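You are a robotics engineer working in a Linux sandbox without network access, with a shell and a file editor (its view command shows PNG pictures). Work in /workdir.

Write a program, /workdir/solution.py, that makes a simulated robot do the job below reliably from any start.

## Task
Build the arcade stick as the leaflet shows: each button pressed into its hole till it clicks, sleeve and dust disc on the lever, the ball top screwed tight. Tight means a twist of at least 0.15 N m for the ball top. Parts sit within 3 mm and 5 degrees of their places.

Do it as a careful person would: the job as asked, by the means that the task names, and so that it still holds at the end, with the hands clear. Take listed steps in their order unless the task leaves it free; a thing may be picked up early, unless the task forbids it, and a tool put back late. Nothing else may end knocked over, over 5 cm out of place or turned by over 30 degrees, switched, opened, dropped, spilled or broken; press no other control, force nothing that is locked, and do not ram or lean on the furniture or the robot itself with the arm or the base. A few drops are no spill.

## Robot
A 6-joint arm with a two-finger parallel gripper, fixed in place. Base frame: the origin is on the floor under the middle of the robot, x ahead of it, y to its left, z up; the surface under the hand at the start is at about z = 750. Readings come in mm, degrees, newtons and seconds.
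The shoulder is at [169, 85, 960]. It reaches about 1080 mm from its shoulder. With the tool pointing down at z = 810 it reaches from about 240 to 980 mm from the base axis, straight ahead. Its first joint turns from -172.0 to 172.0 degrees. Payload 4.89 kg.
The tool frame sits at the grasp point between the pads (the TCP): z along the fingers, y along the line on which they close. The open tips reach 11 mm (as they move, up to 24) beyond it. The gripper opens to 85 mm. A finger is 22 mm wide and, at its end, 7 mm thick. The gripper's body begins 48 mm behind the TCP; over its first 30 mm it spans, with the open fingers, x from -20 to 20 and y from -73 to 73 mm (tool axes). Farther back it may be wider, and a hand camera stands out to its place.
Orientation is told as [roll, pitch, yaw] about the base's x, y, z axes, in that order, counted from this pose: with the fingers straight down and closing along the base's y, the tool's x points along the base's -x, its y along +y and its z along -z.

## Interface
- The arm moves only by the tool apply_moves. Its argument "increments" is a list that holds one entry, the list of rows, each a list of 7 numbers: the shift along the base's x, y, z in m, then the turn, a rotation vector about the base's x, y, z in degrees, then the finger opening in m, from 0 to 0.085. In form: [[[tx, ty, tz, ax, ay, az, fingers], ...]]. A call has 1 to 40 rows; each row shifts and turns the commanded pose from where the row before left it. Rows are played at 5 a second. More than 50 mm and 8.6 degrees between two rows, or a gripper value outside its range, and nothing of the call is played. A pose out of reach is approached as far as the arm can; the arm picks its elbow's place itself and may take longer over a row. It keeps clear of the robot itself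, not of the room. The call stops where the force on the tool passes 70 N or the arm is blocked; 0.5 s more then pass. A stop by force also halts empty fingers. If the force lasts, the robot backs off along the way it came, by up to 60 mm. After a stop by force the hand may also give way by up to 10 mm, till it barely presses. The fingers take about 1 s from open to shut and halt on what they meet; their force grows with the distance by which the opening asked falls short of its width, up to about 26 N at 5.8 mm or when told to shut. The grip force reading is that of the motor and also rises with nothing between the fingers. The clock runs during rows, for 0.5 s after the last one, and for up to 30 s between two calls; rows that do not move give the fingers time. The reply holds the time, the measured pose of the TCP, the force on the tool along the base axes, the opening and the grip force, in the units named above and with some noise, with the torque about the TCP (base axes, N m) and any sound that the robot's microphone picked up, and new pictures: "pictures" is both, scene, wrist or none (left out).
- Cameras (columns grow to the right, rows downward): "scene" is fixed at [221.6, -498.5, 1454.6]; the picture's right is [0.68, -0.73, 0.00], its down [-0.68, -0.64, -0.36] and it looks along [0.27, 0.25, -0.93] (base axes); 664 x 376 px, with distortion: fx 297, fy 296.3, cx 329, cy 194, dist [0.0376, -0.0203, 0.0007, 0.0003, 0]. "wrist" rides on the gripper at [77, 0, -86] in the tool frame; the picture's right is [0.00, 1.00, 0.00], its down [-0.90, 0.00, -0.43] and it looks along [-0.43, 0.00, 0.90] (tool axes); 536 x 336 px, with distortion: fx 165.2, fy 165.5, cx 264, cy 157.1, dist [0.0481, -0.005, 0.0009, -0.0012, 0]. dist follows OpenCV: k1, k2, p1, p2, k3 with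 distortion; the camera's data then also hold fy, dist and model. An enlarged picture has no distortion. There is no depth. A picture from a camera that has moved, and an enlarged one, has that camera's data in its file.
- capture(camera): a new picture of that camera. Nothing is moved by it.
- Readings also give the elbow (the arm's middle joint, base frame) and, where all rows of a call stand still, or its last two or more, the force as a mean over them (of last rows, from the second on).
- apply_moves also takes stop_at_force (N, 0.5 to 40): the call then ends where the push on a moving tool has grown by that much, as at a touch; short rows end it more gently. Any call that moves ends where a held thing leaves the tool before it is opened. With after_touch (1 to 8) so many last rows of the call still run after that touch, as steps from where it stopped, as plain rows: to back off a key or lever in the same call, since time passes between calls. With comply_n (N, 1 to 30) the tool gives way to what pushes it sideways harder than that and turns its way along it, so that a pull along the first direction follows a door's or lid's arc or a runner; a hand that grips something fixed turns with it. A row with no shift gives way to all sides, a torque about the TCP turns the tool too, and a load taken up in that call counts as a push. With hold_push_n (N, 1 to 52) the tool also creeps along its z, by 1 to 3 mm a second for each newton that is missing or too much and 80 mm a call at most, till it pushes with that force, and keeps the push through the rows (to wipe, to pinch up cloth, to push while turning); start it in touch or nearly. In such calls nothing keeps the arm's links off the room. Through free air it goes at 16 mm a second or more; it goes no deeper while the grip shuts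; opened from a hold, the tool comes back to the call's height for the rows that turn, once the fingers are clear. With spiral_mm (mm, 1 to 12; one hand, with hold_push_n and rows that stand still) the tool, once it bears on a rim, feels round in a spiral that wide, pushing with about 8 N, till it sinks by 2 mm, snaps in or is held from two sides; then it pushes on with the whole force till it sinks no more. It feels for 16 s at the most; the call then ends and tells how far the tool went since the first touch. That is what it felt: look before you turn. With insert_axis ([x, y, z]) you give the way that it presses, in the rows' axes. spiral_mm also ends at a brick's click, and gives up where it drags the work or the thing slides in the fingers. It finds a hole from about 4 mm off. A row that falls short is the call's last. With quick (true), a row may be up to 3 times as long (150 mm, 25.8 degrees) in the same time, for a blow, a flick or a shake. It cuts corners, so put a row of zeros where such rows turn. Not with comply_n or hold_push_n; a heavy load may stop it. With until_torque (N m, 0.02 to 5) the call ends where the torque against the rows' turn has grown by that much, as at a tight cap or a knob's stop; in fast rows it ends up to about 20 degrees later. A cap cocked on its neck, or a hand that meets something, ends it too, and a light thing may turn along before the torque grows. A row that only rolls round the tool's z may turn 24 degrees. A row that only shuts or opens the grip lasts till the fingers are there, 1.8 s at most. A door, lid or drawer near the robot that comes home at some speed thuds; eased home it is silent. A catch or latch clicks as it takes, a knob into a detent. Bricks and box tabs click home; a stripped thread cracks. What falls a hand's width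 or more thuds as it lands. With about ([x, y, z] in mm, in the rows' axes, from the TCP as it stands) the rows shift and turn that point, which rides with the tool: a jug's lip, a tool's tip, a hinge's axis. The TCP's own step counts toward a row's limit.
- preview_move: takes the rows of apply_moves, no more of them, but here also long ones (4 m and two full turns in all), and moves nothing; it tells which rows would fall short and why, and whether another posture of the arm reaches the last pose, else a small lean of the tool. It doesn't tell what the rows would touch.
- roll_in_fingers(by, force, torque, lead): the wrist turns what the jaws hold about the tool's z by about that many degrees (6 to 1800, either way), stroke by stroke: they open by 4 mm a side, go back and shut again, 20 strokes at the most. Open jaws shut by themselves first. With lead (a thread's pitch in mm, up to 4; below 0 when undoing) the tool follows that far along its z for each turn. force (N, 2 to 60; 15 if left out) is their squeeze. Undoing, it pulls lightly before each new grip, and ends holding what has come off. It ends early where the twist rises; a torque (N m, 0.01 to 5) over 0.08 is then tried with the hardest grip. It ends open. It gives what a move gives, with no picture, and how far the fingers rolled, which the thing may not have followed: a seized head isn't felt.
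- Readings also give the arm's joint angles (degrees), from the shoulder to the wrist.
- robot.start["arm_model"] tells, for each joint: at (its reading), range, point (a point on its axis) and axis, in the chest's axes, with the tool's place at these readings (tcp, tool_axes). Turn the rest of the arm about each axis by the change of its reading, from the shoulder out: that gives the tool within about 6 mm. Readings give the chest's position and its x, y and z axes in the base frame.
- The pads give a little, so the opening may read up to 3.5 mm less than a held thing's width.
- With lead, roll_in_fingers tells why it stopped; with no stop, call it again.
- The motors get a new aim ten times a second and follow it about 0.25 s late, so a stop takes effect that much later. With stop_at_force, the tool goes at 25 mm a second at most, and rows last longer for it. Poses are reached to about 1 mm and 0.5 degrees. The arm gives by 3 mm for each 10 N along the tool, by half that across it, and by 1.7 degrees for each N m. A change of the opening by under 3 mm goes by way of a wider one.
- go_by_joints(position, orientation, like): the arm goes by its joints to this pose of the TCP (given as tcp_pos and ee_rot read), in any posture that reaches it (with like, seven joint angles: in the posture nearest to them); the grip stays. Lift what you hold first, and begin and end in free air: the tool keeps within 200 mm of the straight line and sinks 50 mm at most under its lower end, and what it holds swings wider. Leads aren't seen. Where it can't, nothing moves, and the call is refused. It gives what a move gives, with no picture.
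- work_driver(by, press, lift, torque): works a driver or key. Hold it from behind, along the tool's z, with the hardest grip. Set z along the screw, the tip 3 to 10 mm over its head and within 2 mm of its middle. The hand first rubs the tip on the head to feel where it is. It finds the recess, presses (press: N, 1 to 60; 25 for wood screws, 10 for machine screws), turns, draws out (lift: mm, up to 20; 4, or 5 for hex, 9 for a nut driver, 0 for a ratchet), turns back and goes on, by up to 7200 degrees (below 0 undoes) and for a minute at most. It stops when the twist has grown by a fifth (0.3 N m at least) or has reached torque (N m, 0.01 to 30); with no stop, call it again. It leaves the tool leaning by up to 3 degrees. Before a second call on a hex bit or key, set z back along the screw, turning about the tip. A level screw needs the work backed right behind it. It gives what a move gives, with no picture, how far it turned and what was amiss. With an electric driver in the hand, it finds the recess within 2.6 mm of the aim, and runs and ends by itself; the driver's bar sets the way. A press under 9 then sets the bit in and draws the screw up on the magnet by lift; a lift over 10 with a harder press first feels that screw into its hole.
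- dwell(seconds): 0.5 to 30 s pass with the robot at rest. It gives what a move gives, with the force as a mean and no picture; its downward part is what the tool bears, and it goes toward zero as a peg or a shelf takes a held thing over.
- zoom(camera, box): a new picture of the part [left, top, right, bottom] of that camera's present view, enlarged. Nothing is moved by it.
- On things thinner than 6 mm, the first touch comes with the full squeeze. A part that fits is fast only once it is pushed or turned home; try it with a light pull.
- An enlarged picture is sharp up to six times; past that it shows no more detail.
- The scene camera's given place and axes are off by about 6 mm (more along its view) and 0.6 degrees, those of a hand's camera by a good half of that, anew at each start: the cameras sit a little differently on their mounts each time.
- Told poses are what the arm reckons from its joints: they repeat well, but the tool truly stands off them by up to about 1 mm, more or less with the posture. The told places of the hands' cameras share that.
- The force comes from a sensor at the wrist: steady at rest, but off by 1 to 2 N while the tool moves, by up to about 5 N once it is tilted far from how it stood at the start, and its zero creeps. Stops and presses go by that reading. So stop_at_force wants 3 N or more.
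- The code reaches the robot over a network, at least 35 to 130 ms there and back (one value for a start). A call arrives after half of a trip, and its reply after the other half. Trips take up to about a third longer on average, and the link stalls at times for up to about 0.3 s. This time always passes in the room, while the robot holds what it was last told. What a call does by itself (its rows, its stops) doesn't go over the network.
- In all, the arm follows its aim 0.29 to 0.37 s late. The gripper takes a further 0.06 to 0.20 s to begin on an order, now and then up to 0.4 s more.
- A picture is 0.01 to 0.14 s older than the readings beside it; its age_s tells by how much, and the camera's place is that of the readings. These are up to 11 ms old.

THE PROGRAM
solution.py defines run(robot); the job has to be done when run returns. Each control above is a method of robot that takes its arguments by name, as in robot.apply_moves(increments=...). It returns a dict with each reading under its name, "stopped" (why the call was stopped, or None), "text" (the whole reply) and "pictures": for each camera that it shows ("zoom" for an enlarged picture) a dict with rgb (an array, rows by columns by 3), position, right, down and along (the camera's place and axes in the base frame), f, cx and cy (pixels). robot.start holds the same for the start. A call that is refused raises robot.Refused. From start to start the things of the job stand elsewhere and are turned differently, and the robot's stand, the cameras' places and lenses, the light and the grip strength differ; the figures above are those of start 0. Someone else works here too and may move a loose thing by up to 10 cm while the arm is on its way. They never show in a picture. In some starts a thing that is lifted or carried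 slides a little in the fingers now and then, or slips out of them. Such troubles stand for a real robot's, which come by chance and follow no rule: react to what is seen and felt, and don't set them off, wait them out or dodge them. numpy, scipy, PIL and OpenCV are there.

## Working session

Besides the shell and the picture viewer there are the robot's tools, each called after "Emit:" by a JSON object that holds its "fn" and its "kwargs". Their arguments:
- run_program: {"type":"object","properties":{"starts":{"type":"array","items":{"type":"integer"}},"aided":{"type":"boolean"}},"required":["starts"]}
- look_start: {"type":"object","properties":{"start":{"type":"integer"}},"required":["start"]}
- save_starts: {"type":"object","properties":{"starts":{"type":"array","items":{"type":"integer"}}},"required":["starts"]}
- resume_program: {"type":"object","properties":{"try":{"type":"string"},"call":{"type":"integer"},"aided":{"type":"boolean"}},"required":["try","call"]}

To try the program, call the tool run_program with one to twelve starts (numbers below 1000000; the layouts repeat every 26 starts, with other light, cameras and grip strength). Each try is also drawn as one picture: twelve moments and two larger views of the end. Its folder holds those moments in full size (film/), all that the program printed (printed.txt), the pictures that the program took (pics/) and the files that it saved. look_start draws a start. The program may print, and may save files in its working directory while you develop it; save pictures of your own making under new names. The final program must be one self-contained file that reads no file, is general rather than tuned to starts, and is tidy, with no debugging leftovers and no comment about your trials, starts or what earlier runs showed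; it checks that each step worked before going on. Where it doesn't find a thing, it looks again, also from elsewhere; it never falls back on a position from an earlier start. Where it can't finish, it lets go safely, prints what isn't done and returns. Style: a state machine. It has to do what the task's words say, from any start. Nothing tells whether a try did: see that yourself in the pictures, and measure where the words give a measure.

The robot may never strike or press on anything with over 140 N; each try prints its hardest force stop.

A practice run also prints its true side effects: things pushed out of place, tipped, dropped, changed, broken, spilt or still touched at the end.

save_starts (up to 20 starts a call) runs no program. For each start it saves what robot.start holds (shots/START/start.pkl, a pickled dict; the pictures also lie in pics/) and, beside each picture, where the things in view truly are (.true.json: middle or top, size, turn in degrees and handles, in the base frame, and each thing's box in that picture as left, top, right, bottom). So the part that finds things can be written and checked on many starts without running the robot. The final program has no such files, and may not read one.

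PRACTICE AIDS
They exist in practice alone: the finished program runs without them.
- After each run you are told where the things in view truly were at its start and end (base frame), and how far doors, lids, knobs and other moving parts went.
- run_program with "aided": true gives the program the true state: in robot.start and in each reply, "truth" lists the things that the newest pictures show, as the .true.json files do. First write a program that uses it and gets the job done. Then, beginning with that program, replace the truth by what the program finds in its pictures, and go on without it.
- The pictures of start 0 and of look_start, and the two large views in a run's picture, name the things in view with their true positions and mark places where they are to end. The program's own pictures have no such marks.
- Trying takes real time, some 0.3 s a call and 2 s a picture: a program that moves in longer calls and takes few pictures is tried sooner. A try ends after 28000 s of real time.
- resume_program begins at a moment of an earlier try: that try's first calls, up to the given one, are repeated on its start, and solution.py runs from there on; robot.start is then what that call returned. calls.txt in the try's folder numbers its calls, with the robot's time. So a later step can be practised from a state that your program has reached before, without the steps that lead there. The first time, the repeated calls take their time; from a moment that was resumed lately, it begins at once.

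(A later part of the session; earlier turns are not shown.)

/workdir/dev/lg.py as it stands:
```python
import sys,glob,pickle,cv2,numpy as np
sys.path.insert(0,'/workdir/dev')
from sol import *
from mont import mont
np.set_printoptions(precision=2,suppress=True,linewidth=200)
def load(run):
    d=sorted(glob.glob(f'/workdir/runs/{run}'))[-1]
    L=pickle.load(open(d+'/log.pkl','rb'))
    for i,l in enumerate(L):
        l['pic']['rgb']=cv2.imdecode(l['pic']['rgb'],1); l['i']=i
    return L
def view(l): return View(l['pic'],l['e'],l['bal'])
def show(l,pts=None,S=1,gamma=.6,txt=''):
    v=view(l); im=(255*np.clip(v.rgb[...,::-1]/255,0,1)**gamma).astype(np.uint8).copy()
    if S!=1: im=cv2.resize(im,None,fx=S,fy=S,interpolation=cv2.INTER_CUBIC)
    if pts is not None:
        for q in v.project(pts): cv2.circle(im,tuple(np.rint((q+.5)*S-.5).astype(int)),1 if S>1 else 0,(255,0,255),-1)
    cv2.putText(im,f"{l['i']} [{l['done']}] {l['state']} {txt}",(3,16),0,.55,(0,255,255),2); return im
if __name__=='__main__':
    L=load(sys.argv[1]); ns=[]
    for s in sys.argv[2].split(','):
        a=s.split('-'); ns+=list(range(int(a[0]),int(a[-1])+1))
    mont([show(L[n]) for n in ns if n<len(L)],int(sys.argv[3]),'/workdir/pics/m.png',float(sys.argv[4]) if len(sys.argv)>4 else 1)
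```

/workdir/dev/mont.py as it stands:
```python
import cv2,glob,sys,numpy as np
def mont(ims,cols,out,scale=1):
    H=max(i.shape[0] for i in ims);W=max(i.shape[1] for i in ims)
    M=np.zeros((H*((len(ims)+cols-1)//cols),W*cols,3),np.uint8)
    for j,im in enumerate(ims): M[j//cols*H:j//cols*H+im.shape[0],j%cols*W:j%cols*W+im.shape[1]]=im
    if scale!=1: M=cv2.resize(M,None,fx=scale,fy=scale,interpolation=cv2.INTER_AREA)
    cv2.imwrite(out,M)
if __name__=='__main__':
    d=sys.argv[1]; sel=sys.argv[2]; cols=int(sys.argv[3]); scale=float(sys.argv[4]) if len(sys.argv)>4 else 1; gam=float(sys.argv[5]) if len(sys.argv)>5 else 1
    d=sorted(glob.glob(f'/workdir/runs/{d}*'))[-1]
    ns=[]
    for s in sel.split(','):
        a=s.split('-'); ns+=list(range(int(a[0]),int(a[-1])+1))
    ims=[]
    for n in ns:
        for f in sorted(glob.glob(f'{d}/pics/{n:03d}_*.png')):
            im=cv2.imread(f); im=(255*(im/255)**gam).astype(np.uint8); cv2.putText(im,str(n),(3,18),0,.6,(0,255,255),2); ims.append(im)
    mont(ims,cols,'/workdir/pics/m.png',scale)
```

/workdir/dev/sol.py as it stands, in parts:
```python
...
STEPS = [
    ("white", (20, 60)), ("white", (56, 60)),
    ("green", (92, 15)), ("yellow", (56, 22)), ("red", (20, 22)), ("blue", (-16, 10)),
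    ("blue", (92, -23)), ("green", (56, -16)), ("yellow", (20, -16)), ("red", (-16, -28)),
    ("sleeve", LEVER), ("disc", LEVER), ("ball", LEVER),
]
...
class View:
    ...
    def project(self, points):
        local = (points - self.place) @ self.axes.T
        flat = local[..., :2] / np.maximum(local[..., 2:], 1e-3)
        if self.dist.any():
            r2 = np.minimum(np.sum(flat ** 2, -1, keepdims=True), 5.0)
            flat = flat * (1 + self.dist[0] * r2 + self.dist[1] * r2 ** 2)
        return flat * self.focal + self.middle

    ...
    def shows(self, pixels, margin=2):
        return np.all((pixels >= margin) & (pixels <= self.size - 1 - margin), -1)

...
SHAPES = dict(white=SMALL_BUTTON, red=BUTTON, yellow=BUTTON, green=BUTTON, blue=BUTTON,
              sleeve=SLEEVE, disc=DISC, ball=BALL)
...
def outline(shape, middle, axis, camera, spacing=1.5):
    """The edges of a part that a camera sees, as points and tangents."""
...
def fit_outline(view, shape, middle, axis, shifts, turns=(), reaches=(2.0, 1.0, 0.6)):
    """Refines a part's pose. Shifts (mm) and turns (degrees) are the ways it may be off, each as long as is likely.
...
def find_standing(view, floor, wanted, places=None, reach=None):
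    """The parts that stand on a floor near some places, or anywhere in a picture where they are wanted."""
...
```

Emit:
{"fn": "run_program", "kwargs": {"starts": [26,27,28,29,30,39]}}

```text
start 26: the program ran to its end; ended at 739 s after 369 calls; force stops 0; side effects: none; picture: runs/013_start26/film.png
truly, at the start (base frame, mm): arcade stick case middle [525.0, -362.0, 792.0], turned -135.0 degrees; lever sleeve middle [635.0, -190.0, 762.0], turned -47.0 degrees; dust disc middle [585.0, -584.0, 764.0], turned -133.0 degrees; blue arcade button middle [578.0, -493.0, 766.0], turned -132.0 degrees; red arcade button middle [733.0, -212.0, 766.0], turned -69.0 degrees; yellow arcade button middle [820.0, -287.0, 766.0], turned 83.0 degrees; green arcade button middle [769.0, -384.0, 766.0], turned 109.0 degrees; red arcade button middle [532.0, -540.0, 766.0], turned 19.0 degrees; yellow arcade button middle [615.0, -458.0, 766.0], turned 50.0 degrees; green arcade button middle [729.0, -476.0, 766.0], turned -42.0 degrees; blue arcade button middle [714.0, -347.0, 766.0], turned 13.0 degrees; small white button middle [664.0, -393.0, 764.0], turned 78.0 degrees; small white button middle [669.0, -542.0, 764.0], turned -159.0 degrees; ball top middle [547.0, -626.0, 772.0], turned -133.0 degrees; thumb nut middle [321.0, -492.0, 756.0], turned -135.0 degrees; fume fan base middle [249.0, -602.0, 787.0], turned -135.0 degrees
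truly, at the end (base frame, mm): arcade stick case middle [525.0, -362.0, 792.0], turned -135.0 degrees; dust disc middle [575.0, -305.0, 801.0], turned -103.0 degrees; blue arcade button middle [543.0, -357.0, 792.0], turned -172.0 degrees; red arcade button middle [516.0, -331.0, 792.0], turned -171.0 degrees; yellow arcade button middle [499.0, -365.0, 792.0], turned 79.0 degrees; green arcade button middle [470.0, -438.0, 792.0], turned 88.0 degrees; red arcade button middle [526.0, -391.0, 792.0], turned 29.0 degrees; yellow arcade button middle [501.0, -417.0, 792.0], turned 135.0 degrees; green arcade button middle [474.0, -390.0, 792.0], turned -100.0 degrees; blue arcade button middle [443.0, -411.0, 792.0], turned -10.0 degrees; small white button middle [553.0, -418.0, 793.0], turned 67.0 degrees; small white button middle [528.0, -444.0, 793.0], turned 140.0 degrees; ball top middle [575.0, -305.0, 842.0], turned -96.0 degrees; round cell middle [436.0, -548.0, 764.0], turned -135.0 degrees; thumb nut middle [392.0, -492.0, 756.0], turned -135.0 degrees; round cell middle [463.0, -575.0, 764.0], turned 45.0 degrees

start 27: the program ran to its end; ended at 1434 s after 990 calls; force stops 0; side effects: none; picture: runs/013_start27/film.png
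truly, at the start (base frame, mm): arcade stick case middle [335.0, -473.0, 792.0], turned -87.0 degrees; lever sleeve middle [343.0, -726.0, 762.0], turned -114.0 degrees; dust disc middle [261.0, -772.0, 764.0], turned 180.0 degrees; blue arcade button middle [315.0, -650.0, 766.0], turned -174.0 degrees; red arcade button middle [675.0, -722.0, 766.0], turned -60.0 degrees; yellow arcade button middle [546.0, -774.0, 766.0], turned 13.0 degrees; green arcade button middle [483.0, -687.0, 766.0], turned 131.0 degrees; red arcade button middle [274.0, -706.0, 766.0], turned 13.0 degrees; yellow arcade button middle [397.0, -655.0, 766.0], turned 2.0 degrees; green arcade button middle [441.0, -775.0, 766.0], turned 22.0 degrees; blue arcade button middle [606.0, -663.0, 766.0], turned 71.0 degrees; small white button middle [474.0, -499.0, 764.0], turned -76.0 degrees; small white button middle [399.0, -718.0, 764.0], turned 52.0 degrees; ball top middle [151.0, -755.0, 766.0], turned 47.0 degrees
truly, at the end (base frame, mm): arcade stick case middle [335.0, -471.0, 792.0], turned -87.0 degrees; lever sleeve middle [326.0, -395.0, 812.0], turned -113.0 degrees; dust disc middle [326.0, -395.0, 801.0], turned -159.0 degrees; blue arcade button middle [344.0, -454.0, 792.0], turned -160.0 degrees; red arcade button middle [306.0, -457.0, 792.0], turned -83.0 degrees; yellow arcade button middle [320.0, -492.0, 792.0], turned -48.0 degrees; green arcade button middle [354.0, -562.0, 792.0], turned 125.0 degrees; red arcade button middle [358.0, -490.0, 792.0], turned 51.0 degrees; yellow arcade button middle [359.0, -526.0, 792.0], turned -65.0 degrees; green arcade button middle [322.0, -528.0, 792.0], turned 63.0 degrees; blue arcade button middle [316.0, -564.0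, 792.0], turned 112.0 degrees; small white button middle [396.0, -488.0, 793.0], turned -89.0 degrees; small white button middle [397.0, -524.0, 793.0], turned 52.0 degrees; ball top middle [151.0, -755.0, 766.0], turned 47.0 degrees; thumb nut middle [179.0, -525.0, 756.0], turned 180.0 degrees; thumb nut middle [179.0, -575.0, 756.0], turned 180.0 degrees

start 28: the program ran to its end; ended at 1463 s after 955 calls; force stops 0; side effects: none; picture: runs/013_start28/film.png
truly, at the start (base frame, mm): arcade stick case middle [341.0, 454.0, 792.0], turned 136.0 degrees; lever sleeve middle [730.0, 548.0, 762.0], turned -75.0 degrees; dust disc middle [645.0, 601.0, 764.0], turned -51.0 degrees; blue arcade button middle [486.0, 505.0, 766.0], turned -57.0 degrees; red arcade button middle [506.0, 758.0, 766.0], turned 123.0 degrees; yellow arcade button middle [271.0, 754.0, 766.0], turned -17.0 degrees; green arcade button middle [414.0, 776.0, 766.0], turned -41.0 degrees; red arcade button middle [536.0, 449.0, 766.0], turned 146.0 degrees; yellow arcade button middle [275.0, 678.0, 766.0], turned -129.0 degrees; green arcade button middle [551.0, 700.0, 766.0], turned -109.0 degrees; blue arcade button middle [404.0, 583.0, 766.0], turned 12.0 degrees; small white button middle [365.0, 670.0, 764.0], turned -4.0 degrees; small white button middle [335.0, 731.0, 764.0], turned 40.0 degrees; ball top middle [520.0, 602.0, 767.0], turned -138.0 degrees; thumb nut middle [528.0, 356.0, 756.0], turned -45.0 degrees; thumb nut middle [563.0, 392.0, 756.0], turned -45.0 degrees
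truly, at the end (base frame, mm): arcade stick case middle [341.0, 454.0, 792.0], turned 136.0 degrees; lever sleeve middle [730.0, 548.0, 762.0], turned -75.0 degrees; dust disc middle [645.0, 601.0, 764.0], turned -51.0 degrees; blue arcade button middle [291.0, 534.0, 792.0], turned -35.0 degrees; red arcade button middle [506.0, 758.0, 766.0], turned 123.0 degrees; yellow arcade button middle [286.0, 477.0, 792.0], turned -59.0 degrees; green arcade button middle [312.0, 504.0, 792.0], turned -25.0 degrees; red arcade button middle [312.0, 452.0, 792.0], turned 153.0 degrees; yellow arcade button middle [243.0, 624.0, 766.0], turned -81.0 degrees; green arcade button middle [264.0, 507.0, 792.0], turned -99.0 degrees; blue arcade button middle [346.0, 435.0, 792.0], turned -39.0 degrees; small white button middle [259.0, 449.0, 793.0], turned 55.0 degrees; small white button middle [285.0, 424.0, 793.0], turned 27.0 degrees; ball top middle [520.0, 602.0, 767.0], turned -138.0 degrees; thumb nut middle [528.0, 356.0, 756.0], turned -45.0 degrees; thumb nut middle [563.0, 392.0, 756.0], turned -45.0 degrees

start 29: the program ran to its end; ended at 760 s after 392 calls; force stops 0; side effects: none; picture: runs/013_start29/film.png
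truly, at the start (base frame, mm): arcade stick case middle [502.0, 513.0, 792.0], turned -94.0 degrees; lever sleeve middle [456.0, 729.0, 762.0], turned -119.0 degrees; dust disc middle [722.0, 436.0, 764.0], turned -92.0 degrees; blue arcade button middle [659.0, 453.0, 766.0], turned -90.0 degrees; red arcade button middle [734.0, 622.0, 766.0], turned -77.0 degrees; yellow arcade button middle [691.0, 703.0, 766.0], turned 27.0 degrees; green arcade button middle [661.0, 568.0, 766.0], turned 124.0 degrees; red arcade button middle [659.0, 395.0, 766.0], turned 58.0 degrees; yellow arcade button middle [629.0, 506.0, 766.0], turned 99.0 degrees; green arcade button middle [592.0, 690.0, 766.0], turned -11.0 degrees; blue arcade button middle [748.0, 760.0, 766.0], turned -81.0 degrees; small white button middle [507.0, 787.0, 764.0], turned 64.0 degrees; small white button middle [629.0, 633.0, 764.0], turned -65.0 degrees; ball top middle [735.0, 375.0, 772.0], turned -65.0 degrees; thumb nut middle [475.0, 329.0, 756.0], turned -90.0 degrees; thumb nut middle [525.0, 329.0, 756.0], turned -90.0 degrees
truly, at the end (base frame, mm): arcade stick case middle [502.0, 513.0, 792.0], turned -94.0 degrees; lever sleeve middle [504.0, 588.0, 812.0], turned 167.0 degrees; dust disc middle [504.0, 589.0, 801.0], turned -71.0 degrees; blue arcade button middle [513.0, 528.0, 792.0], turned -28.0 degrees; red arcade button middle [475.0, 531.0, 792.0], turned -157.0 degrees; yellow arcade button middle [485.0, 494.0, 792.0], turned 26.0 degrees; green arcade button middle [482.0, 458.0, 792.0], turned 126.0 degrees; red arcade button middle [523.0, 491.0, 792.0], turned 78.0 degrees; yellow arcade button middle [520.0, 455.0, 792.0], turned 108.0 degrees; green arcade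 button middle [510.0, 420.0, 792.0], turned -20.0 degrees; blue arcade button middle [472.0, 423.0, 792.0], turned -91.0 degrees; small white button middle [558.0, 452.0, 793.0], turned 12.0 degrees; small white button middle [560.0, 488.0, 793.0], turned -65.0 degrees; ball top middle [504.0, 589.0, 842.0], turned -10.0 degrees; thumb nut middle [525.0, 329.0, 756.0], turned -90.0 degrees; thumb nut middle [475.0, 329.0, 756.0], turned -90.0 degrees

start 30: the program ran to its end; ended at 712 s after 370 calls; force stops 0; side effects: none; picture: runs/013_start30/film.png
truly, at the start (base frame, mm): arcade stick case middle [563.0, 378.0, 792.0], turned -9.0 degrees; lever sleeve middle [715.0, 538.0, 762.0], turned -3.0 degrees; dust disc middle [822.0, 261.0, 764.0], turned -90.0 degrees; blue arcade button middle [752.0, 309.0, 766.0], turned -85.0 degrees; red arcade button middle [824.0, 613.0, 766.0], turned 46.0 degrees; yellow arcade button middle [819.0, 514.0, 766.0], turned 123.0 degrees; green arcade button middle [752.0, 403.0, 766.0], turned 170.0 degrees; red arcade button middle [747.0, 248.0, 766.0], turned 56.0 degrees; yellow arcade button middle [684.0, 634.0, 766.0], turned -152.0 degrees; green arcade button middle [831.0, 425.0, 766.0], turned -101.0 degrees; blue arcade button middle [735.0, 472.0, 766.0], turned 169.0 degrees; small white button middle [574.0, 513.0, 764.0], turned -7.0 degrees; small white button middle [810.0, 362.0, 764.0], turned -143.0 degrees; ball top middle [822.0, 204.0, 772.0], turned -90.0 degrees; rubber spacer middle [575.0, -127.0, 754.0], turned -90.0 degrees; rubber spacer middle [625.0, -127.0, 754.0], turned -90.0 degrees
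truly, at the end (base frame, mm): arcade stick case middle [562.0, 378.0, 792.0], turned -9.0 degrees; lever sleeve middle [487.0, 386.0, 812.0], turned 10.0 degrees; dust disc middle [487.0, 387.0, 801.0], turned -102.0 degrees; blue arcade button middle [650.0, 341.0, 792.0], turned -34.0 degrees; red arcade button middle [542.0, 353.0, 792.0], turned 44.0 degrees; yellow arcade button middle [621.0, 391.0, 792.0], turned 43.0 degrees; green arcade button middle [656.0, 378.0, 792.0], turned 171.0 degrees; red arcade button middle [586.0, 396.0, 792.0], turned 77.0 degrees; yellow arcade button middle [580.0, 359.0, 792.0], turned 55.0 degrees; green arcade button middle [615.0, 353.0, 792.0], turned -71.0 degrees; blue arcade button middle [548.0, 390.0, 792.0], turned 168.0 degrees; small white button middle [627.0, 428.0, 793.0], turned -29.0 degrees; small white button middle [592.0, 434.0, 793.0], turned -131.0 degrees; ball top middle [487.0, 386.0, 842.0], turned -51.0 degrees; thumb nut middle [575.0, 179.0, 756.0], turned -90.0 degrees; thumb nut middle [625.0, 179.0, 756.0], turned -90.0 degrees

start 39: the program ran to its end; ended at 1099 s after 564 calls; force stops 0; side effects: none; picture: runs/013_start39/film.png
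truly, at the start (base frame, mm): arcade stick case middle [500.0, 620.0, 792.0], turned 70.0 degrees; lever sleeve middle [419.0, 422.0, 762.0], turned -113.0 degrees; dust disc middle [722.0, 411.0, 764.0], turned -90.0 degrees; blue arcade button middle [651.0, 452.0, 766.0], turned -86.0 degrees; red arcade button middle [642.0, 832.0, 766.0], turned -174.0 degrees; yellow arcade button middle [694.0, 734.0, 766.0], turned 101.0 degrees; green arcade button middle [659.0, 569.0, 766.0], turned 21.0 degrees; red arcade button middle [659.0, 395.0, 766.0], turned 58.0 degrees; yellow arcade button middle [696.0, 507.0, 766.0], turned 79.0 degrees; green arcade button middle [728.0, 621.0, 766.0], turned -170.0 degrees; blue arcade button middle [671.0, 627.0, 766.0], turned 168.0 degrees; small white button middle [728.0, 564.0, 764.0], turned -160.0 degrees; small white button middle [536.0, 379.0, 764.0], turned -97.0 degrees; ball top middle [730.0, 309.0, 767.0], turned 3.0 degrees; speed knob middle [615.0, 73.0, 757.0], turned -90.0 degrees; cell cover middle [625.0, -5.0, 762.0], turned -90.0 degrees
truly, at the end (base frame, mm): arcade stick case middle [500.0, 620.0, 792.0], turned 70.0 degrees; dust disc middle [478.0, 546.0, 801.0], turned -35.0 degrees; blue arcade button middle [552.0, 699.0, 792.0], turned -113.0 degrees; red arcade button middle [521.0, 595.0, 792.0], turned 37.0 degrees; yellow arcade button middle [522.0, 633.0, 792.0], turned 82.0 degrees; green arcade button middle [517.0, 711.0, 792.0], turned 31.0 degrees; red arcade button middle [486.0, 646.0, 792.0], turned 80.0 degrees; yellow arcade button middle [498.0, 680.0, 792.0], turned 76.0 degrees; green arcade button middle [534.0, 667.0, 792.0], turned -66.0 degrees; blue arcade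 button middle [485.0, 608.0, 792.0], turned -159.0 degrees; small white button middle [462.0, 692.0, 793.0], turned -119.0 degrees; small white button middle [450.0, 659.0, 793.0], turned -66.0 degrees; ball top middle [478.0, 547.0, 842.0], turned 169.0 degrees; arcade stick leaflet middle [883.0, 594.0, 883.0], turned -91.0 degrees; thumb nut middle [525.0, 329.0, 756.0], turned -90.0 degrees; lever parts holder middle [722.0, 400.0, 757.0], turned -90.0 degrees
```

```bash
cd /workdir; ls runs/013_start27 runs/013_start27/film; cat > dev/seq.py <<'EOF'
import sys,re,glob
# compact state sequence of runs
AB=dict(find_case='FC',calibrate='CAL',survey='SV',approach='a',grasp='g',align='l',lower='w',press='p',check='ck',screw='SC',set_down='SD',study_ball='SB',recover='RC',inspect='IN',give_up='GU')
for d in sorted(glob.glob('/workdir/runs/'+sys.argv[1])):
    t=open(d+'/printed.txt').read(); steps={}
    for m in re.finditer(r'^\[(\d+)\] (\w+) #(\d+)|^   (SPIRAL)|(left the tool)',t,re.M):
        if m[1]: k=int(m[1]); steps.setdefault(k,[]).append(AB.get(m[2],m[2].upper()))
        else: steps[k].append('~' if m[4] else '!DROP')
    out=[]
    for k,s in steps.items():
        s=' '.join(s)
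        if s not in('a g l w p','a g l w ck','a g l w SC ck','FC CAL SV a g l w p','IN'): out.append(f'[{k}] {s[:int(sys.argv[2]) if len(sys.argv)>2 else 150]}')
    print(d.split('/')[-1],' '.join(re.findall(r'END done.*|Traceback',t)),'|',' '.join(out))
EOF
python3 dev/seq.py '013*'
```

```text
runs/013_start27:
calls.txt
film
film.png
log.pkl
pics
printed.txt
solution.py

runs/013_start27/film:
00_0s.png
01_47s.png
02_84s.png
03_138s.png
04_222s.png
05_311s.png
06_478s.png
07_642s.png
08_801s.png
09_991s.png
10_1166s.png
11_1434s.png
013_start26 END done 13 calls 369 pics 69 t 739.3 | [10] a g l w l w ck
013_start27 END done 11 calls 990 pics 422 t 1434.1 | [11] a g l w ~ ck SV FC a SV FC a SV FC a SV FC a SV FC a SV FC a SV FC a SV FC a SV FC a SV FC a SV FC a SV FC GU
013_start28 END done 8 calls 955 pics 437 t 1463.0 | [3] a g l !DROP RC SV a g l w p [8] a SV FC a SV FC a SV FC a SV FC a SV FC a SV FC a SV FC a SV FC a SV FC a SV FC a SV FC a SV FC GU
013_start29 END done 13 calls 392 pics 67 t 759.5 | [10] a g l w l w l w ~ ck [12] a g l w ~ SC ck
013_start30 END done 13 calls 370 pics 63 t 712.4 | [11] a g l w ~ ck
013_start39 END done 13 calls 564 pics 112 t 1099.2 | [4] a g l w ~ p [11] a g l w ~ ck [12] a g a g a g l !DROP RC SV a g l w ~ l w ~ SD SB a g SD SB a g l w ~ SC ck
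```

```bash
cd /workdir && sed -n '/^\[10\] grasp/,/^\[11\] appr/p' runs/013_start26/printed.txt | cut -c1-230; echo =====; sed -n '/^\[10\] grasp/,/^\[11\] survey/p' runs/013_start27/printed.txt | cut -c1-260 | head -40; echo ====;  sed -n '/^\[10\] grasp/,/^\[11\] appr/p' runs/013_start29/printed.txt | cut -c1-260
```

```text
[10] grasp #278 t=482 pic=55
    hold [ 0.29 -0.   19.68] [ 0.    0.01 -1.  ] w 13.6 [yaw36lean-0, [-0.    0.   19.19]]
[10] align #284 t=492 pic=55
      fit_case d=[ 0.3  -0.14 -0.36  0.04] share=0.71
      find_held d=[-0.39  1.    3.01] turn=2.4 share=0.84
    hold [-0.1   1.   22.69] [ 0.    0.01 -1.  ] w 13.6 [yaw-44lean-0, 0.00]
[10] lower #289 t=499 pic=57
   #299 apply_moves p=[ 575.  -305.4  856.9] w=13.6 F=[0.5, -0.6, 1.4] T=[0.02, 0.05, 0.01] stopped in row 12: the force on the tool changed by as much as was ask []
    case [ 525.09 -361.25  799.28  225.06] p [ 574.6 -305.4  885. ]
[10] align #300 t=516 pic=57
      fit_case d=[0.16 0.24 0.02 0.03] share=0.69
      find_held d=[ 0.03  0.46 -0.33] turn=2.2 share=0.88
    hold [-0.08  1.46 22.36] [ 0.    0.01 -1.  ] w 13.6 [yaw-44lean-0, 9.91]
[10] lower #303 t=517 pic=59
   #306 apply_moves p=[ 575.9 -306.6  855.5] w=13.3 F=[1.6, -0.8, 0.4] T=[-0.08, 0.02, 0.03] stopped in row 13: the force on the tool changed by as much as was ask []
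    case [ 525.24 -361.01  799.3   225.08] p [ 574.5 -305.8  879.5]
[10] check #308 t=526 pic=59
      fit_outline d=[-0.13 -0.21 -0.96] turn=[0. 0. 0.] share=0.82
[11] approach #311 t=529 pic=60
=====
[10] grasp #294 t=470 pic=55
    hold [-0.15 -0.   19.09] [-0. -0. -1.] w 13.3 [yaw-78lean-0, [-0.    0.   19.19]]
[10] align #298 t=477 pic=55
      fit_case d=[-0.07 -0.66 -0.23  0.03] share=0.73
      find_held d=[-0.04 -0.91  0.11] turn=-0.0 share=0.83
    hold [-0.18 -0.91 19.19] [-0. -0. -1.] w 13.3 [yaw-68lean0, 0.00]
[10] lower #303 t=482 pic=57
    case [ 334.09 -473.56  799.6   273.04] p [ 326.7 -397.2  876.4]
[10] check #307 t=491 pic=57
      fit_outline d=[-0.01  0.67  0.03] turn=[0. 0. 0.] share=0.85
[11] approach #310 t=494 pic=58
    disc[ 260.5 -772.4  763.6]t0s0.88 [yaw-96lean8, [ 1.32  0.   17.58]]
[11] grasp #314 t=500 pic=59
    hold [ 1.18  0.   17.87] [-0.14  0.   -0.99] w 37.5 [yaw-96lean8, [ 1.32  0.   17.58]]
[11] align #321 t=512 pic=59
      fit_case d=[ 0.23  0.39 -0.06  0.01] share=0.73
      find_held d=[-0.28 -0.45 -0.32] turn=-0.2 share=0.92
    hold [ 0.9  -0.45 17.55] [-0.14  0.   -0.99] w 37.5 [yaw-76lean8, 5.30]
[11] lower #326 t=518 pic=61
   #329 apply_moves p=[ 326.  -396.1  842.5] w=37.5 F=[0.1, 0.6, 0.0] T=[-0.07, 0.04, 0.01] stopped in row 10: the force on the tool changed by as much as was ask []
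   SPIRAL ['the tool went since the first touch: [-1.3, 1.5, 0.1]']
   #330 apply_moves p=[ 324.8 -394.8  824.3] w=37.5 F=[5.4, 1.6, 7.7] T=[0.04, 0.09, 0.0] None []
    case [ 334.32 -473.16  799.54  273.05] p [ 323.4 -395.2  858.3]
[11] check #333 t=545 pic=61
      fit_outline d=[ 0.74 -0.59  2.42] turn=[0. 0. 0.] share=0.55
[11] survey #336 t=548 pic=62
====
[10] grasp #299 t=503 pic=51
    hold [ 1.14 -0.   19.65] [-0.14 -0.   -0.99] w 13.7 [yaw114lean8, [ 1.32  0.   19.39]]
[10] align #306 t=514 pic=51
      fit_case d=[-0.03  0.02 -0.   -0.04] share=0.88
      find_held d=[-1.48  0.47  2.02] turn=2.3 share=0.91
    hold [-0.34  0.47 21.67] [-0.14 -0.   -0.99] w 13.7 [yaw44lean8, 0.00]
[10] lower #311 t=521 pic=53
   #313 apply_moves p=[503.6 586.3 856.7] w=13.1 F=[1.7, 2.3, 1.4] T=[0.09, 0.01, 0.0] stopped in row 12: the force on the tool changed by as much as was ask []
    case [503.05 512.76 799.99 265.45] p [503.3 585.9 884.9]
[10] align #314 t=527 pic=53
      fit_case d=[-0.22  0.11 -0.12  0.03] share=0.88
      find_held d=[ 0.28  0.08 -0.04] turn=2.2 share=0.91
    hold [-0.06  0.55 21.62] [-0.14 -0.   -0.99] w 13.1 [yaw44lean8, 0.00]
[10] lower #317 t=528 pic=55
   #321 apply_moves p=[503.8 587.2 855.9] w=13.1 F=[2.5, 0.9, 0.3] T=[0.07, 0.04, 0.0] stopped in row 11: the force on the tool changed by as much as was ask []
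    case [502.82 512.86 799.87 265.48] p [502.7 586.7 886.1]
[10] align #322 t=537 pic=55
      fit_case d=[ 0.16  0.05 -0.04 -0.  ] share=0.88
      find_held d=[-0.2   0.03 -0.05] turn=2.2 share=0.90
    hold [-0.26  0.58 21.57] [-0.14 -0.   -0.99] w 13.1 [yaw44lean8, 0.00]
[10] lower #325 t=538 pic=57
   #332 apply_moves p=[503.1 586.7 857.3] w=13.1 F=[0.8, 0.2, 1.4] T=[0.0, 0.1, 0.02] stopped in row 11: the force on the tool changed by as much as was ask []
   SPIRAL ['the tool went since the first touch: [0.9, 0.6, -24.6]']
   #333 apply_moves p=[504.2 587.4 832.2] w=13.1 F=[0.3, -0.5, 1.0] T=[0.09, 0.04, 0.03] stopped in row 3: it sank and bears again, or is held from two sides;  []
    case [502.98 512.91 799.83 265.48] p [504.4 587.5 878.3]
[10] check #336 t=557 pic=57
      fit_outline d=[-0.01 -0.1   0.08] turn=[0. 0. 0.] share=0.82
[11] approach #339 t=560 pic=58
```

```bash
cd /workdir && for s in 30 39; do sed -n '/^\[11\] grasp/,/^\[11\] check/p' runs/013_start$s/printed.txt | cut -c1-200; done; sed -n '/^\[4\] grasp/,/^\[4\] press/p' runs/013_start39/printed.txt | cut -c1-200;  sed -n '/^\[12\] grasp/,/^\[12\] screw/p' runs/013_start29/printed.txt | cut -c1-200
cat > /tmp/k.py <<'EOF'
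import sys; sys.path.insert(0,'/workdir/dev')
from lg import *
ims=[]
for r in('013_start26','013_start29','013_start30'):
  L=load(r); seen=set()
  for a,l in zip(L,L[1:]):
    if l['state']=='align' and a['state']=='align' and a['n']==l['n']-1 and l['done'] not in seen and l['done'] in(10,):
            seen.add(l['done']); sh=SHAPES[STEPS[l['done']][0]]; v=view(l); x,y,z=l['R'].T
            m0,a0=l['p']+l['R']@l['hold'][0],l['R']@l['hold'][1]
            m,ax,s=fit_outline(v,sh,m0,a0,[1.5*x,y,.3*z],[.2*y])
            im=show(l,outline(sh,m,ax,v.place,1.)[0],4,.5); c=(v.project(m)*4).astype(int); ims.append(im[max(c[1]-450,0):,c[0]-280:c[0]+280][:850])
mont(ims,3,'/workdir/pics/m.png')
EOF
python3 /tmp/k.py
```

```text
[11] grasp #318 t=516 pic=55
    hold [ 2.27  0.   17.49] [-0.14  0.01 -0.99] w 36.7 [yaw42lean8, [ 1.32  0.   17.58]]
[11] align #323 t=525 pic=55
      fit_case d=[ 0.11  0.01 -0.21 -0.01] share=0.76
      find_held d=[-0.1   0.7   0.03] turn=0.0 share=0.92
    hold [ 2.17  0.7  17.52] [-0.14  0.01 -0.99] w 36.7 [yaw32lean8, 5.58]
[11] lower #328 t=531 pic=57
   #338 apply_moves p=[487.7 385.3 843.5] w=36.7 F=[1.6, -1.1, 0.2] T=[0.17, 0.2, 0.04] stopped in row 11: the force on the tool changed by as much as was ask []
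   SPIRAL ['the tool went since the first touch: [1.0, 1.9, 0.0]']
   #339 apply_moves p=[488.5 386.6 824.1] w=36.7 F=[1.1, -1.1, -0.3] T=[0.14, 0.15, 0.01] stopped in row 3: it sank and bears again, or is held from two sides;  []
    case [562.95 377.76 799.62 350.66] p [488.7 387.1 863. ]
[11] check #342 t=556 pic=57
[11] grasp #352 t=586 pic=67
    hold [-0.35  0.   16.58] [ 0.  0. -1.] w 38.0 [yaw-0lean-0, [-0.    0.   17.37]]
[11] align #356 t=595 pic=67
      fit_case d=[ 0.03 -0.06 -0.23 -0.04] share=0.69
      find_held d=[-0.89 -0.73 -1.71] turn=-1.9 share=0.89
    hold [-1.24 -0.73 14.87] [ 0.  0. -1.] w 36.8 [yaw40lean-0, 5.22]
[11] lower #361 t=600 pic=69
   #371 apply_moves p=[477.3 547.  839.4] w=36.8 F=[0.6, -0.5, 0.7] T=[0.08, 0.07, 0.02] stopped in row 11: the force on the tool changed by as much as was ask []
   SPIRAL ['the tool went since the first touch: [1.0, -1.1, -16.1]']
   #372 apply_moves p=[478.2 545.8 823. ] w=36.8 F=[0.9, 0.0, 1.1] T=[0.04, 0.06, 0.03] stopped in row 3: it sank and bears again, or is held from two sides;  []
   #373 apply_moves p=[478.1 545.8 823. ] w=36.8 F=[0.7, 0.2, 0.3] T=[0.04, 0.04, 0.01] stopped in row 2: the force on the tool changed by as much as was aske []
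    case [501.01 619.3  799.29  70.28] p [478.  545.6 859.8]
[11] check #375 t=627 pic=69
[4] grasp #159 t=260 pic=45
    hold [ 0.28  0.   15.28] [ 0. -0. -1.] w 32.8 [yaw24lean-0, [-0.  0. 15.]]
[4] align #163 t=268 pic=45
      fit_case d=[-0.19 -0.41 -0.05 -0.  ] share=0.78
      find_held d=[ 0.6  -0.37  0.  ] turn=-0.0 share=0.89
    hold [ 0.88 -0.37 15.29] [ 0. -0. -1.] w 32.8 [yaw44lean-0, 13.93]
[4] lower #167 t=273 pic=47
   #177 apply_moves p=[487.3 646.6 839. ] w=32.8 F=[-0.2, 0.2, -0.2] T=[-0.01, 0.0, -0.01] stopped in row 7: the force on the tool changed by as much as was aske []
   SPIRAL ['the tool went since the first touch: [-0.4, -1.0, 0.2]']
   #178 apply_moves p=[486.9 645.4 823.8] w=32.8 F=[-0.1, 1.0, 0.9] T=[0.02, 0.0, 0.02] stopped in row 3: it sank and bears again, or is held from two sides;  []
    case [500.63 619.19 799.77  70.27] p [486.5 645.4 860.5]
[4] press #181 t=299 pic=47
[12] grasp #364 t=600 pic=63
    hold [-0.    0.   14.58] [ 0. -0. -1.] w 34.0 [yaw-30lean-0, [-0.    0.   13.78]]
[12] align #374 t=616 pic=63
      fit_case d=[ 0.01 -0.29 -0.05  0.05] share=0.87
      find_held d=[-0.76  0.47  0.09] turn=0.0 share=0.88
    hold [-0.76  0.47 14.67] [ 0. -0. -1.] w 34.0 [yaw40lean-0, 0.00]
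[12] lower #379 t=622 pic=65
   #381 apply_moves p=[504.5 588.1 864.3] w=33.7 F=[0.6, 0.2, -0.4] T=[-0.04, 0.07, -0.01] stopped in row 5: the force on the tool changed by as much as was aske []
   SPIRAL ['the tool went since the first touch: [-0.2, -0.2, 0.0]']
   #382 apply_moves p=[504.3 587.7 860.6] w=33.7 F=[1.3, -0.2, 0.7] T=[0.09, 0.16, -0.02] stopped in row 3: it sank and bears again, or is held from two sides;  []
   #383 apply_moves p=[504.3 587.8 860.6] w=33.7 F=[1.0, 0.1, 0.2] T=[0.01, 0.12, -0.03] stopped in row 2: the force on the tool changed by as much as was aske []
    case [502.97 512.82 799.93 265.51] p [504.3 587.8 860.6]
[12] screw #383 t=631 pic=65
```

View /workdir/pics/m.png

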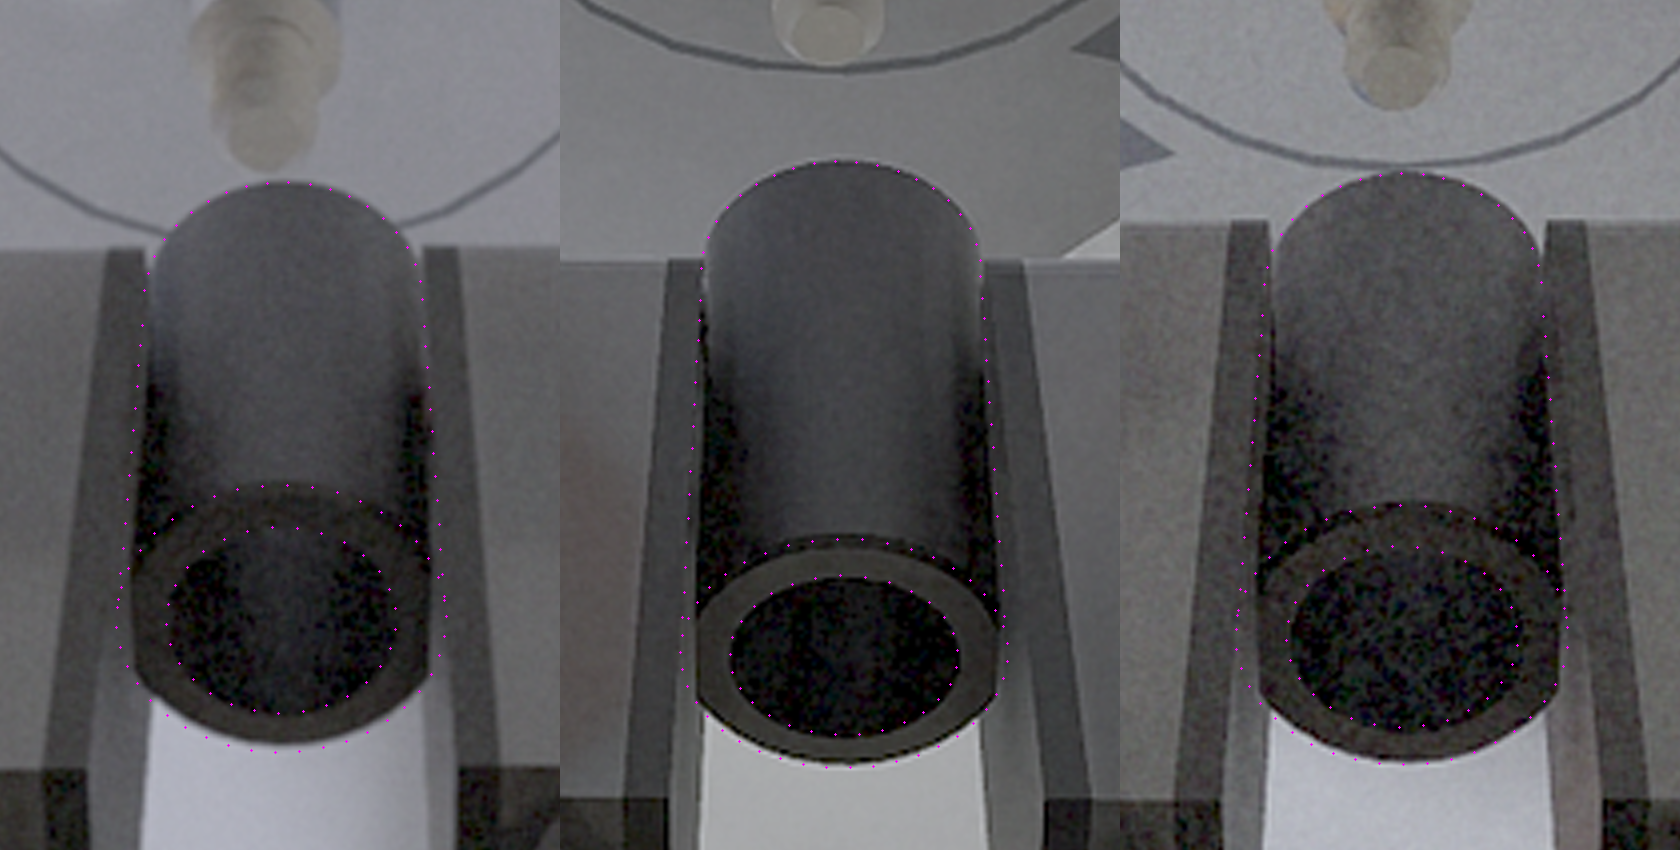

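```bash
cd /workdir && grep -A1 "survey" runs/013_start28/printed.txt | cut -c1-420 | head -14; sed -n '/^\[3\] grasp/,/^\[3\] survey/p' runs/013_start28/printed.txt | cut -c1-220
cat > /tmp/k.py <<'EOF'
import sys; sys.path.insert(0,'/workdir/dev')
from lg import *
L=load('013_start28'); ims=[]
p=np.array([243,624,775.7])
for l in L:
    v=view(l)
    if l['state']=='survey' and l['done'] in(3,8) and v.shows(v.project(p),20):
        c=v.project(p).astype(int); im=cv2.copyMakeBorder(show(l,None,1,.8),60,60,60,60,0)[c[1]:c[1]+120,c[0]:c[0]+120]
        f=[q for q in find_standing(v,750,lambda _:True,[p],10)]
        im=cv2.resize(im,None,fx=2,fy=2); cv2.putText(im,f"{l['i']} "+' '.join(f'{q.kind}{q.share:.2f}' for q in f),(3,16),0,.55,(0,255,255),2); ims.append(im)
    if len(ims)==12: break
mont(ims,6,'/workdir/pics/m.png')
EOF
python3 /tmp/k.py
```

```text
[0] survey #25 t=42 pic=12
    [disc[644.7 601.1 763.8]t0s0.70, sleeve[731.7 548.  762.3]t0s0.68, white[336.  730.2 772.5]t0s0.66, white[365.7 669.6 772.5]t0s0.61, green[414.1 775.7 775.5]t0s0.61, blue[404.3 583.6 775.5]t0s0.61, blue[486.7 505.  775.5]t0s0.61, yellow[274.8 678.  775.5]t0s0.61, red[535.7 449.1 775.5]t0s0.60, yellow[271.4 752.8 775.5]t0s0.60, green[550.8 699.7 775.5]t0s0.58, ball[519.  602.7 766. ]t0s0.88, red[505.9 757.  775.5]
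--
[3] survey #128 t=217 pic=34
    [disc[644.6 601.3 763.8]t0s0.69, sleeve[731.9 548.1 762.3]t0s0.67, blue[486.5 504.9 775.5]t0s0.62, blue[404.2 583.5 775.5]t0s0.62, green[414.3 775.3 775.5]t0s0.61, red[535.7 449.4 775.5]t0s0.60, yellow[271.5 752.5 775.5]t0s0.58, ball[519.  602.5 766. ]t0s0.89, red[505.8 757.  775.5]t0s0.52]
--
[8] survey #307 t=511 pic=77
    [disc[645.3 601.1 763.6]t0s0.69, sleeve[731.9 547.9 762.1]t0s0.66, red[505.9 757.5 775.3]t0s0.52, ball[519.3 602.9 765.8]t0s0.86]
--
[8] survey #361 t=592 pic=107
    [sleeve[732.  548.2 762.2]t0s0.67, disc[645.3 601.2 763.7]t0s0.66, ball[519.1 602.6 765.9]t0s0.91, red[505.4 757.7 775.4]t0s0.53]
--
[8] survey #415 t=671 pic=137
    [disc[644.2 601.1 763.9]t0s0.70, sleeve[731.6 548.3 762.4]t0s0.65, red[506.3 757.  775.6]t0s0.54, ball[519.3 602.1 766.1]t0s0.85]
[3] grasp #120 t=204 pic=34
    hold [-0.38 -0.   14.81] [-0.  0. -1.] w 32.9 [yaw66lean-0, [-0.  0. 15.]]
[3] align #125 t=213 pic=34
   #126 apply_moves p=[299.2 594.3 885.2] w=14.1 F=[-0.1, -0.1, 0.0] T=[0.02, -0.01, 0.0] None ['heard: thud']
   #127 apply_moves p=[298.7 593.4 885.6] w=0.0 F=[0.0, 0.1, 0.5] T=[0.0, -0.02, 0.0] stopped in row 2: the held thing left the tool; the commanded pose is  []
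[3] recover #127 t=215 pic=34
[3] survey #128 t=217 pic=34
[3] grasp #182 t=298 pic=63
    hold [ 1.17 -0.   15.08] [-0.14  0.   -0.99] w 32.9 [yaw126lean8, [ 1.32  0.   15.33]]
[3] align #186 t=306 pic=63
      fit_case d=[-0.05  0.16 -0.24  0.01] share=0.70
      find_held d=[-0.    0.51  0.09] turn=0.0 share=0.86
    hold [ 1.17  0.51 15.17] [-0.14  0.   -0.99] w 32.9 [yaw76lean8, 12.26]
[3] lower #191 t=312 pic=65
    case [341.22 454.64 799.56 136.11] p [285.9 476.7 859.8]
[3] press #202 t=330 pic=65
   #207 apply_moves p=[285.2 477.9 831.8] w=0.0 F=[0.2, 0.4, 0.8] T=[-0.01, -0.02, 0.03] stopped in row 17: the force on the tool changed by as much as was ask ['heard: snap']
[4] approach #208 t=342 pic=65
    red[536.  449.4 775.3]t0s0.75 [yaw30lean-0, [-0.  0. 15.]]
[4] grasp #212 t=348 pic=66
    hold [-0.93 -0.   15.52] [ 0.    0.01 -1.  ] w 32.6 [yaw30lean-0, [-0.  0. 15.]]
[4] align #219 t=360 pic=66
      fit_case d=[0.2  0.2  0.11 0.02] share=0.63
      find_held d=[-0.51  0.62 -0.13] turn=-0.0 share=0.86
    hold [-1.44  0.62 15.39] [ 0.    0.01 -1.  ] w 32.6 [yaw40lean-0, 13.52]
[4] lower #222 t=364 pic=68
    case [341.42 454.84 799.67 136.14] p [310.9 451.  861.5]
[4] press #233 t=381 pic=68
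   #235 apply_moves p=[312.4 453.4 832. ] w=0.0 F=[0.2, -0.3, 1.2] T=[0.04, 0.02, 0.04] stopped in row 17: the force on the tool changed by as much as was ask ['heard: snap']
[5] approach #236 t=389 pic=68
    blue[403.8 584.2 775.4]t0s0.82 [yaw48lean-0, [-0.  0. 15.]]
[5] grasp #239 t=393 pic=69
    hold [ 0.35  0.   15.03] [ 0.  0. -1.] w 32.9 [yaw48lean-0, [-0.  0. 15.]]
[5] align #243 t=401 pic=69
      fit_case d=[-0.03 -0.25 -0.02 -0.01] share=0.79
      find_held d=[ 0.21  0.78 -0.03] turn=-0.0 share=0.82
    hold [ 0.56  0.78 15.  ] [ 0.  0. -1.] w 32.9 [yaw-2lean-0, 6.75]
[5] lower #247 t=405 pic=71
    case [341.4  454.59 799.65 136.13] p [346.4 434.9 860.6]
[5] press #256 t=420 pic=71
   #258 apply_moves p=[346.3 436.9 831.9] w=0.0 F=[0.1, 0.0, 1.0] T=[0.02, -0.01, 0.03] stopped in row 17: the force on the tool changed by as much as was ask ['heard: snap']
[6] approach #259 t=429 pic=71
    blue[486.6 505.5 775.4]t0s0.79 [yaw36lean-0, [-0.  0. 15.]]
[6] grasp #263 t=434 pic=72
    hold [-0.36 -0.   15.25] [ 0. -0. -1.] w 32.6 [yaw36lean-0, [-0.  0. 15.]]
[6] align #267 t=442 pic=72
      fit_case d=[-0.05  0.01  0.12 -0.08] share=0.86
      find_held d=[-0.18  0.62 -0.04] turn=-0.0 share=0.88
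    hold [-0.54  0.62 15.21] [ 0. -0. -1.] w 32.6 [yaw56lean-0, 6.55]
[6] lower #271 t=446 pic=74
    case [341.35 454.59 799.77 136.05] p [291.4 534.2 861.1]
[6] press #275 t=455 pic=74
   #277 apply_moves p=[290.9 534.8 831.8] w=0.0 F=[0.2, -0.2, 1.0] T=[0.05, 0.0, 0.04] stopped in row 18: the force on the tool changed by as much as was ask ['heard: snap']
[7] approach #278 t=463 pic=74
    green[414.6 776.6 775.5]t0s0.79 [yaw66lean8, [ 1.32  0.   15.33]]
[7] grasp #282 t=469 pic=75
    hold [ 0.68 -0.   14.87] [-0.13  0.   -0.99] w 32.9 [yaw66lean8, [ 1.32  0.   15.33]]
[7] align #290 t=482 pic=75
      fit_case d=[ 0.08 -0.04 -0.12  0.08] share=0.77
      find_held d=[0.48 0.11 0.03] turn=0.0 share=0.87
    hold [ 1.16  0.11 14.9 ] [-0.13  0.   -0.99] w 32.9 [yaw86lean8, 10.07]
[7] lower #295 t=488 pic=77
    case [341.43 454.55 799.64 136.14] p [311.6 503.3 860. ]
[7] press #301 t=499 pic=77
   #306 apply_moves p=[312.3 505.  831.8] w=0.0 F=[0.0, -0.5, 0.9] T=[0.09, -0.01, 0.06] stopped in row 18: the force on the tool changed by as much as was ask ['heard: snap']
[8] approach #307 t=511 pic=77
[8] survey #307 t=511 pic=77
    [disc[645.3 601.1 763.6]t0s0.69, sleeve[731.9 547.9 762.1]t0s0.66, red[505.9 757.5 775.3]t0s0.52, ball[519.3 602.9 765.8]t0s0.86]
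[8] find_case #357 t=583 pic=105
      search_case [0.79, [341.43 454.55 799.64 135.  ]]
      fit_case d=[0.03 0.02 0.07 1.01] share=0.59
    [341.46 454.57 799.71 136.01]
[8] approach #361 t=592 pic=107
[8] survey #361 t=592 pic=107
    [sleeve[732.  548.2 762.2]t0s0.67, disc[645.3 601.2 763.7]t0s0.66, ball[519.1 602.6 765.9]t0s0.91, red[505.4 757.7 775.4]t0s0.53]
[8] find_case #411 t=662 pic=135
      search_case [0.79, [341.46 454.57 799.71 135.  ]]
      fit_case d=[0.12 0.19 0.22 1.01] share=0.59
    [341.58 454.76 799.93 136.01]
[8] approach #415 t=671 pic=137
[8] survey #415 t=671 pic=137
    [disc[644.2 601.1 763.9]t0s0.70, sleeve[731.6 548.3 762.4]t0s0.65, red[506.3 757.  775.6]t0s0.54, ball[519.3 602.1 766.1]t0s0.85]
[8] find_case #465 t=742 pic=165
      search_case [0.78, [341.58 454.76 799.93 135.  ]]
      fit_case d=[-0.17 -0.18  0.06  1.02] share=0.58
    [341.4  454.59 799.99 136.02]
[8] approach #469 t=751 pic=167
[8] survey #469 t=751 pic=167
    [disc[644.9 600.7 764. ]t0s0.67, sleeve[731.4 548.1 762.5]t0s0.61, red[506.4 757.3 775.7]t0s0.58, ball[518.8 603.  766.2]t0s0.91]
[8] find_case #519 t=821 pic=195
      search_case [0.79, [341.4  454.59 799.99 135.  ]]
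      fit_case d=[0.06 0.15 0.04 1.01] share=0.60
    [341.46 454.73 800.03 136.01]
[8] approach #523 t=829 pic=197
[8] survey #523 t=829 pic=197
    [disc[644.7 600.9 764. ]t0s0.69, sleeve[731.8 548.2 762.5]t0s0.65, red[505.5 756.8 775.7]t0s0.54, ball[519.2 602.  766.2]t0s0.85]
[8] find_case #573 t=899 pic=225
      search_case [0.78, [341.46 454.73 800.03 135.  ]]
      fit_case d=[ 0.09  0.11 -0.08  1.02] share=0.58
    [341.55 454.85 799.95 136.02]
[8] approach #577 t=908 pic=227
[8] survey #577 t=908 pic=227
    [disc[644.8 601.1 764. ]t0s0.72, sleeve[731.6 548.5 762.5]t0s0.63, red[506.2 756.8 775.7]t0s0.55, ball[520.3 603.1 766.2]t0s0.85]
[8] find_case #627 t=979 pic=255
      search_case [0.78, [341.55 454.85 799.95 135.  ]]
      fit_case d=[ 0.08 -0.32 -0.03  1.01] share=0.59
    [341.63 454.52 799.92 136.01]
[8] approach #631 t=988 pic=257
[8] survey #631 t=988 pic=257
    [sleeve[731.5 548.1 762.4]t0s0.69, disc[644.7 601.3 763.9]t0s0.66, ball[518.6 602.6 766.1]t0s0.91, red[505.3 757.3 775.6]t0s0.53]
[8] find_case #681 t=1059 pic=285
      search_case [0.79, [341.63 454.52 799.92 135.  ]]
      fit_case d=[-0.14 -0.13 -0.12  1.02] share=0.61
    [341.49 454.39 799.8  136.02]
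[8] approach #685 t=1068 pic=287
[8] survey #685 t=1068 pic=287
    [disc[645.1 601.  763.8]t0s0.69, sleeve[732.2 548.2 762.3]t0s0.66, ball[519.3 602.7 766. ]t0s0.86]
[8] find_case #735 t=1138 pic=315
      search_case [0.79, [341.49 454.39 799.8  135.  ]]
      fit_case d=[ 0.11  0.24 -0.03  1.03] share=0.59
    [341.61 454.63 799.78 136.03]
[8] approach #739 t=1147 pic=317
[8] survey #739 t=1147 pic=317
    [disc[645.1 601.3 763.8]t0s0.69, ball[519.3 603.  766. ]t0s0.93, red[506.2 757.4 775.5]t0s0.57]
[8] find_case #789 t=1217 pic=345
      search_case [0.78, [341.61 454.63 799.78 135.  ]]
      fit_case d=[-0.18 -0.19  0.13  1.  ] share=0.61
    [341.43 454.44 799.9  136.  ]
[8] approach #793 t=1226 pic=347
[8] survey #793 t=1226 pic=347
    [disc[645.  600.7 763.9]t0s0.68, sleeve[732.2 548.2 762.4]t0s0.66, ball[519.1 602.8 766.1]t0s0.91, red[505.3 757.6 775.6]t0s0.55]
[8] find_case #843 t=1296 pic=375
      search_case [0.79, [341.43 454.44 799.9  135.  ]]
      fit_case d=[0.01 0.4  0.08 1.  ] share=0.59
    [341.44 454.84 799.98 136.  ]
[8] approach #847 t=1305 pic=377
[8] survey #847 t=1305 pic=377
    [disc[644.3 600.8 764. ]t0s0.71, sleeve[731.3 548.3 762.5]t0s0.65, red[506.  756.5 775.7]t0s0.52, ball[519.5 601.9 766.2]t0s0.83]
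[8] find_case #897 t=1376 pic=405
      search_case [0.78, [341.44 454.84 799.98 135.  ]]
      fit_case d=[-0.15 -0.09 -0.01  1.01] share=0.59
    [341.29 454.74 799.97 136.01]
[8] approach #901 t=1385 pic=407
[8] survey #901 t=1385 pic=407
    [disc[644.4 601.  764. ]t0s0.67, sleeve[731.3 548.  762.5]t0s0.64, ball[520.7 603.2 766.2]t0s0.94, red[506.4 757.3 775.7]t0s0.58]
[8] find_case #951 t=1454 pic=435
      search_case [0.79, [341.29 454.74 799.97 135.  ]]
      fit_case d=[ 0.03 -0.07 -0.04  1.01] share=0.59
    [341.32 454.67 799.93 136.01]
[8] give_up #955 t=1463 pic=437
Not done: yellow button at (20, -16) on the case.
Not done: red button at (-16, -28) on the case.
Not done: sleeve at (-76, -4) on the case.
Not done: disc at (-76, -4) on the case.
Not done: ball at (-76, -4) on the case.
END done 8 calls 955 pics 437 t 1463.0
                                                                                                                                                                                                                            
```

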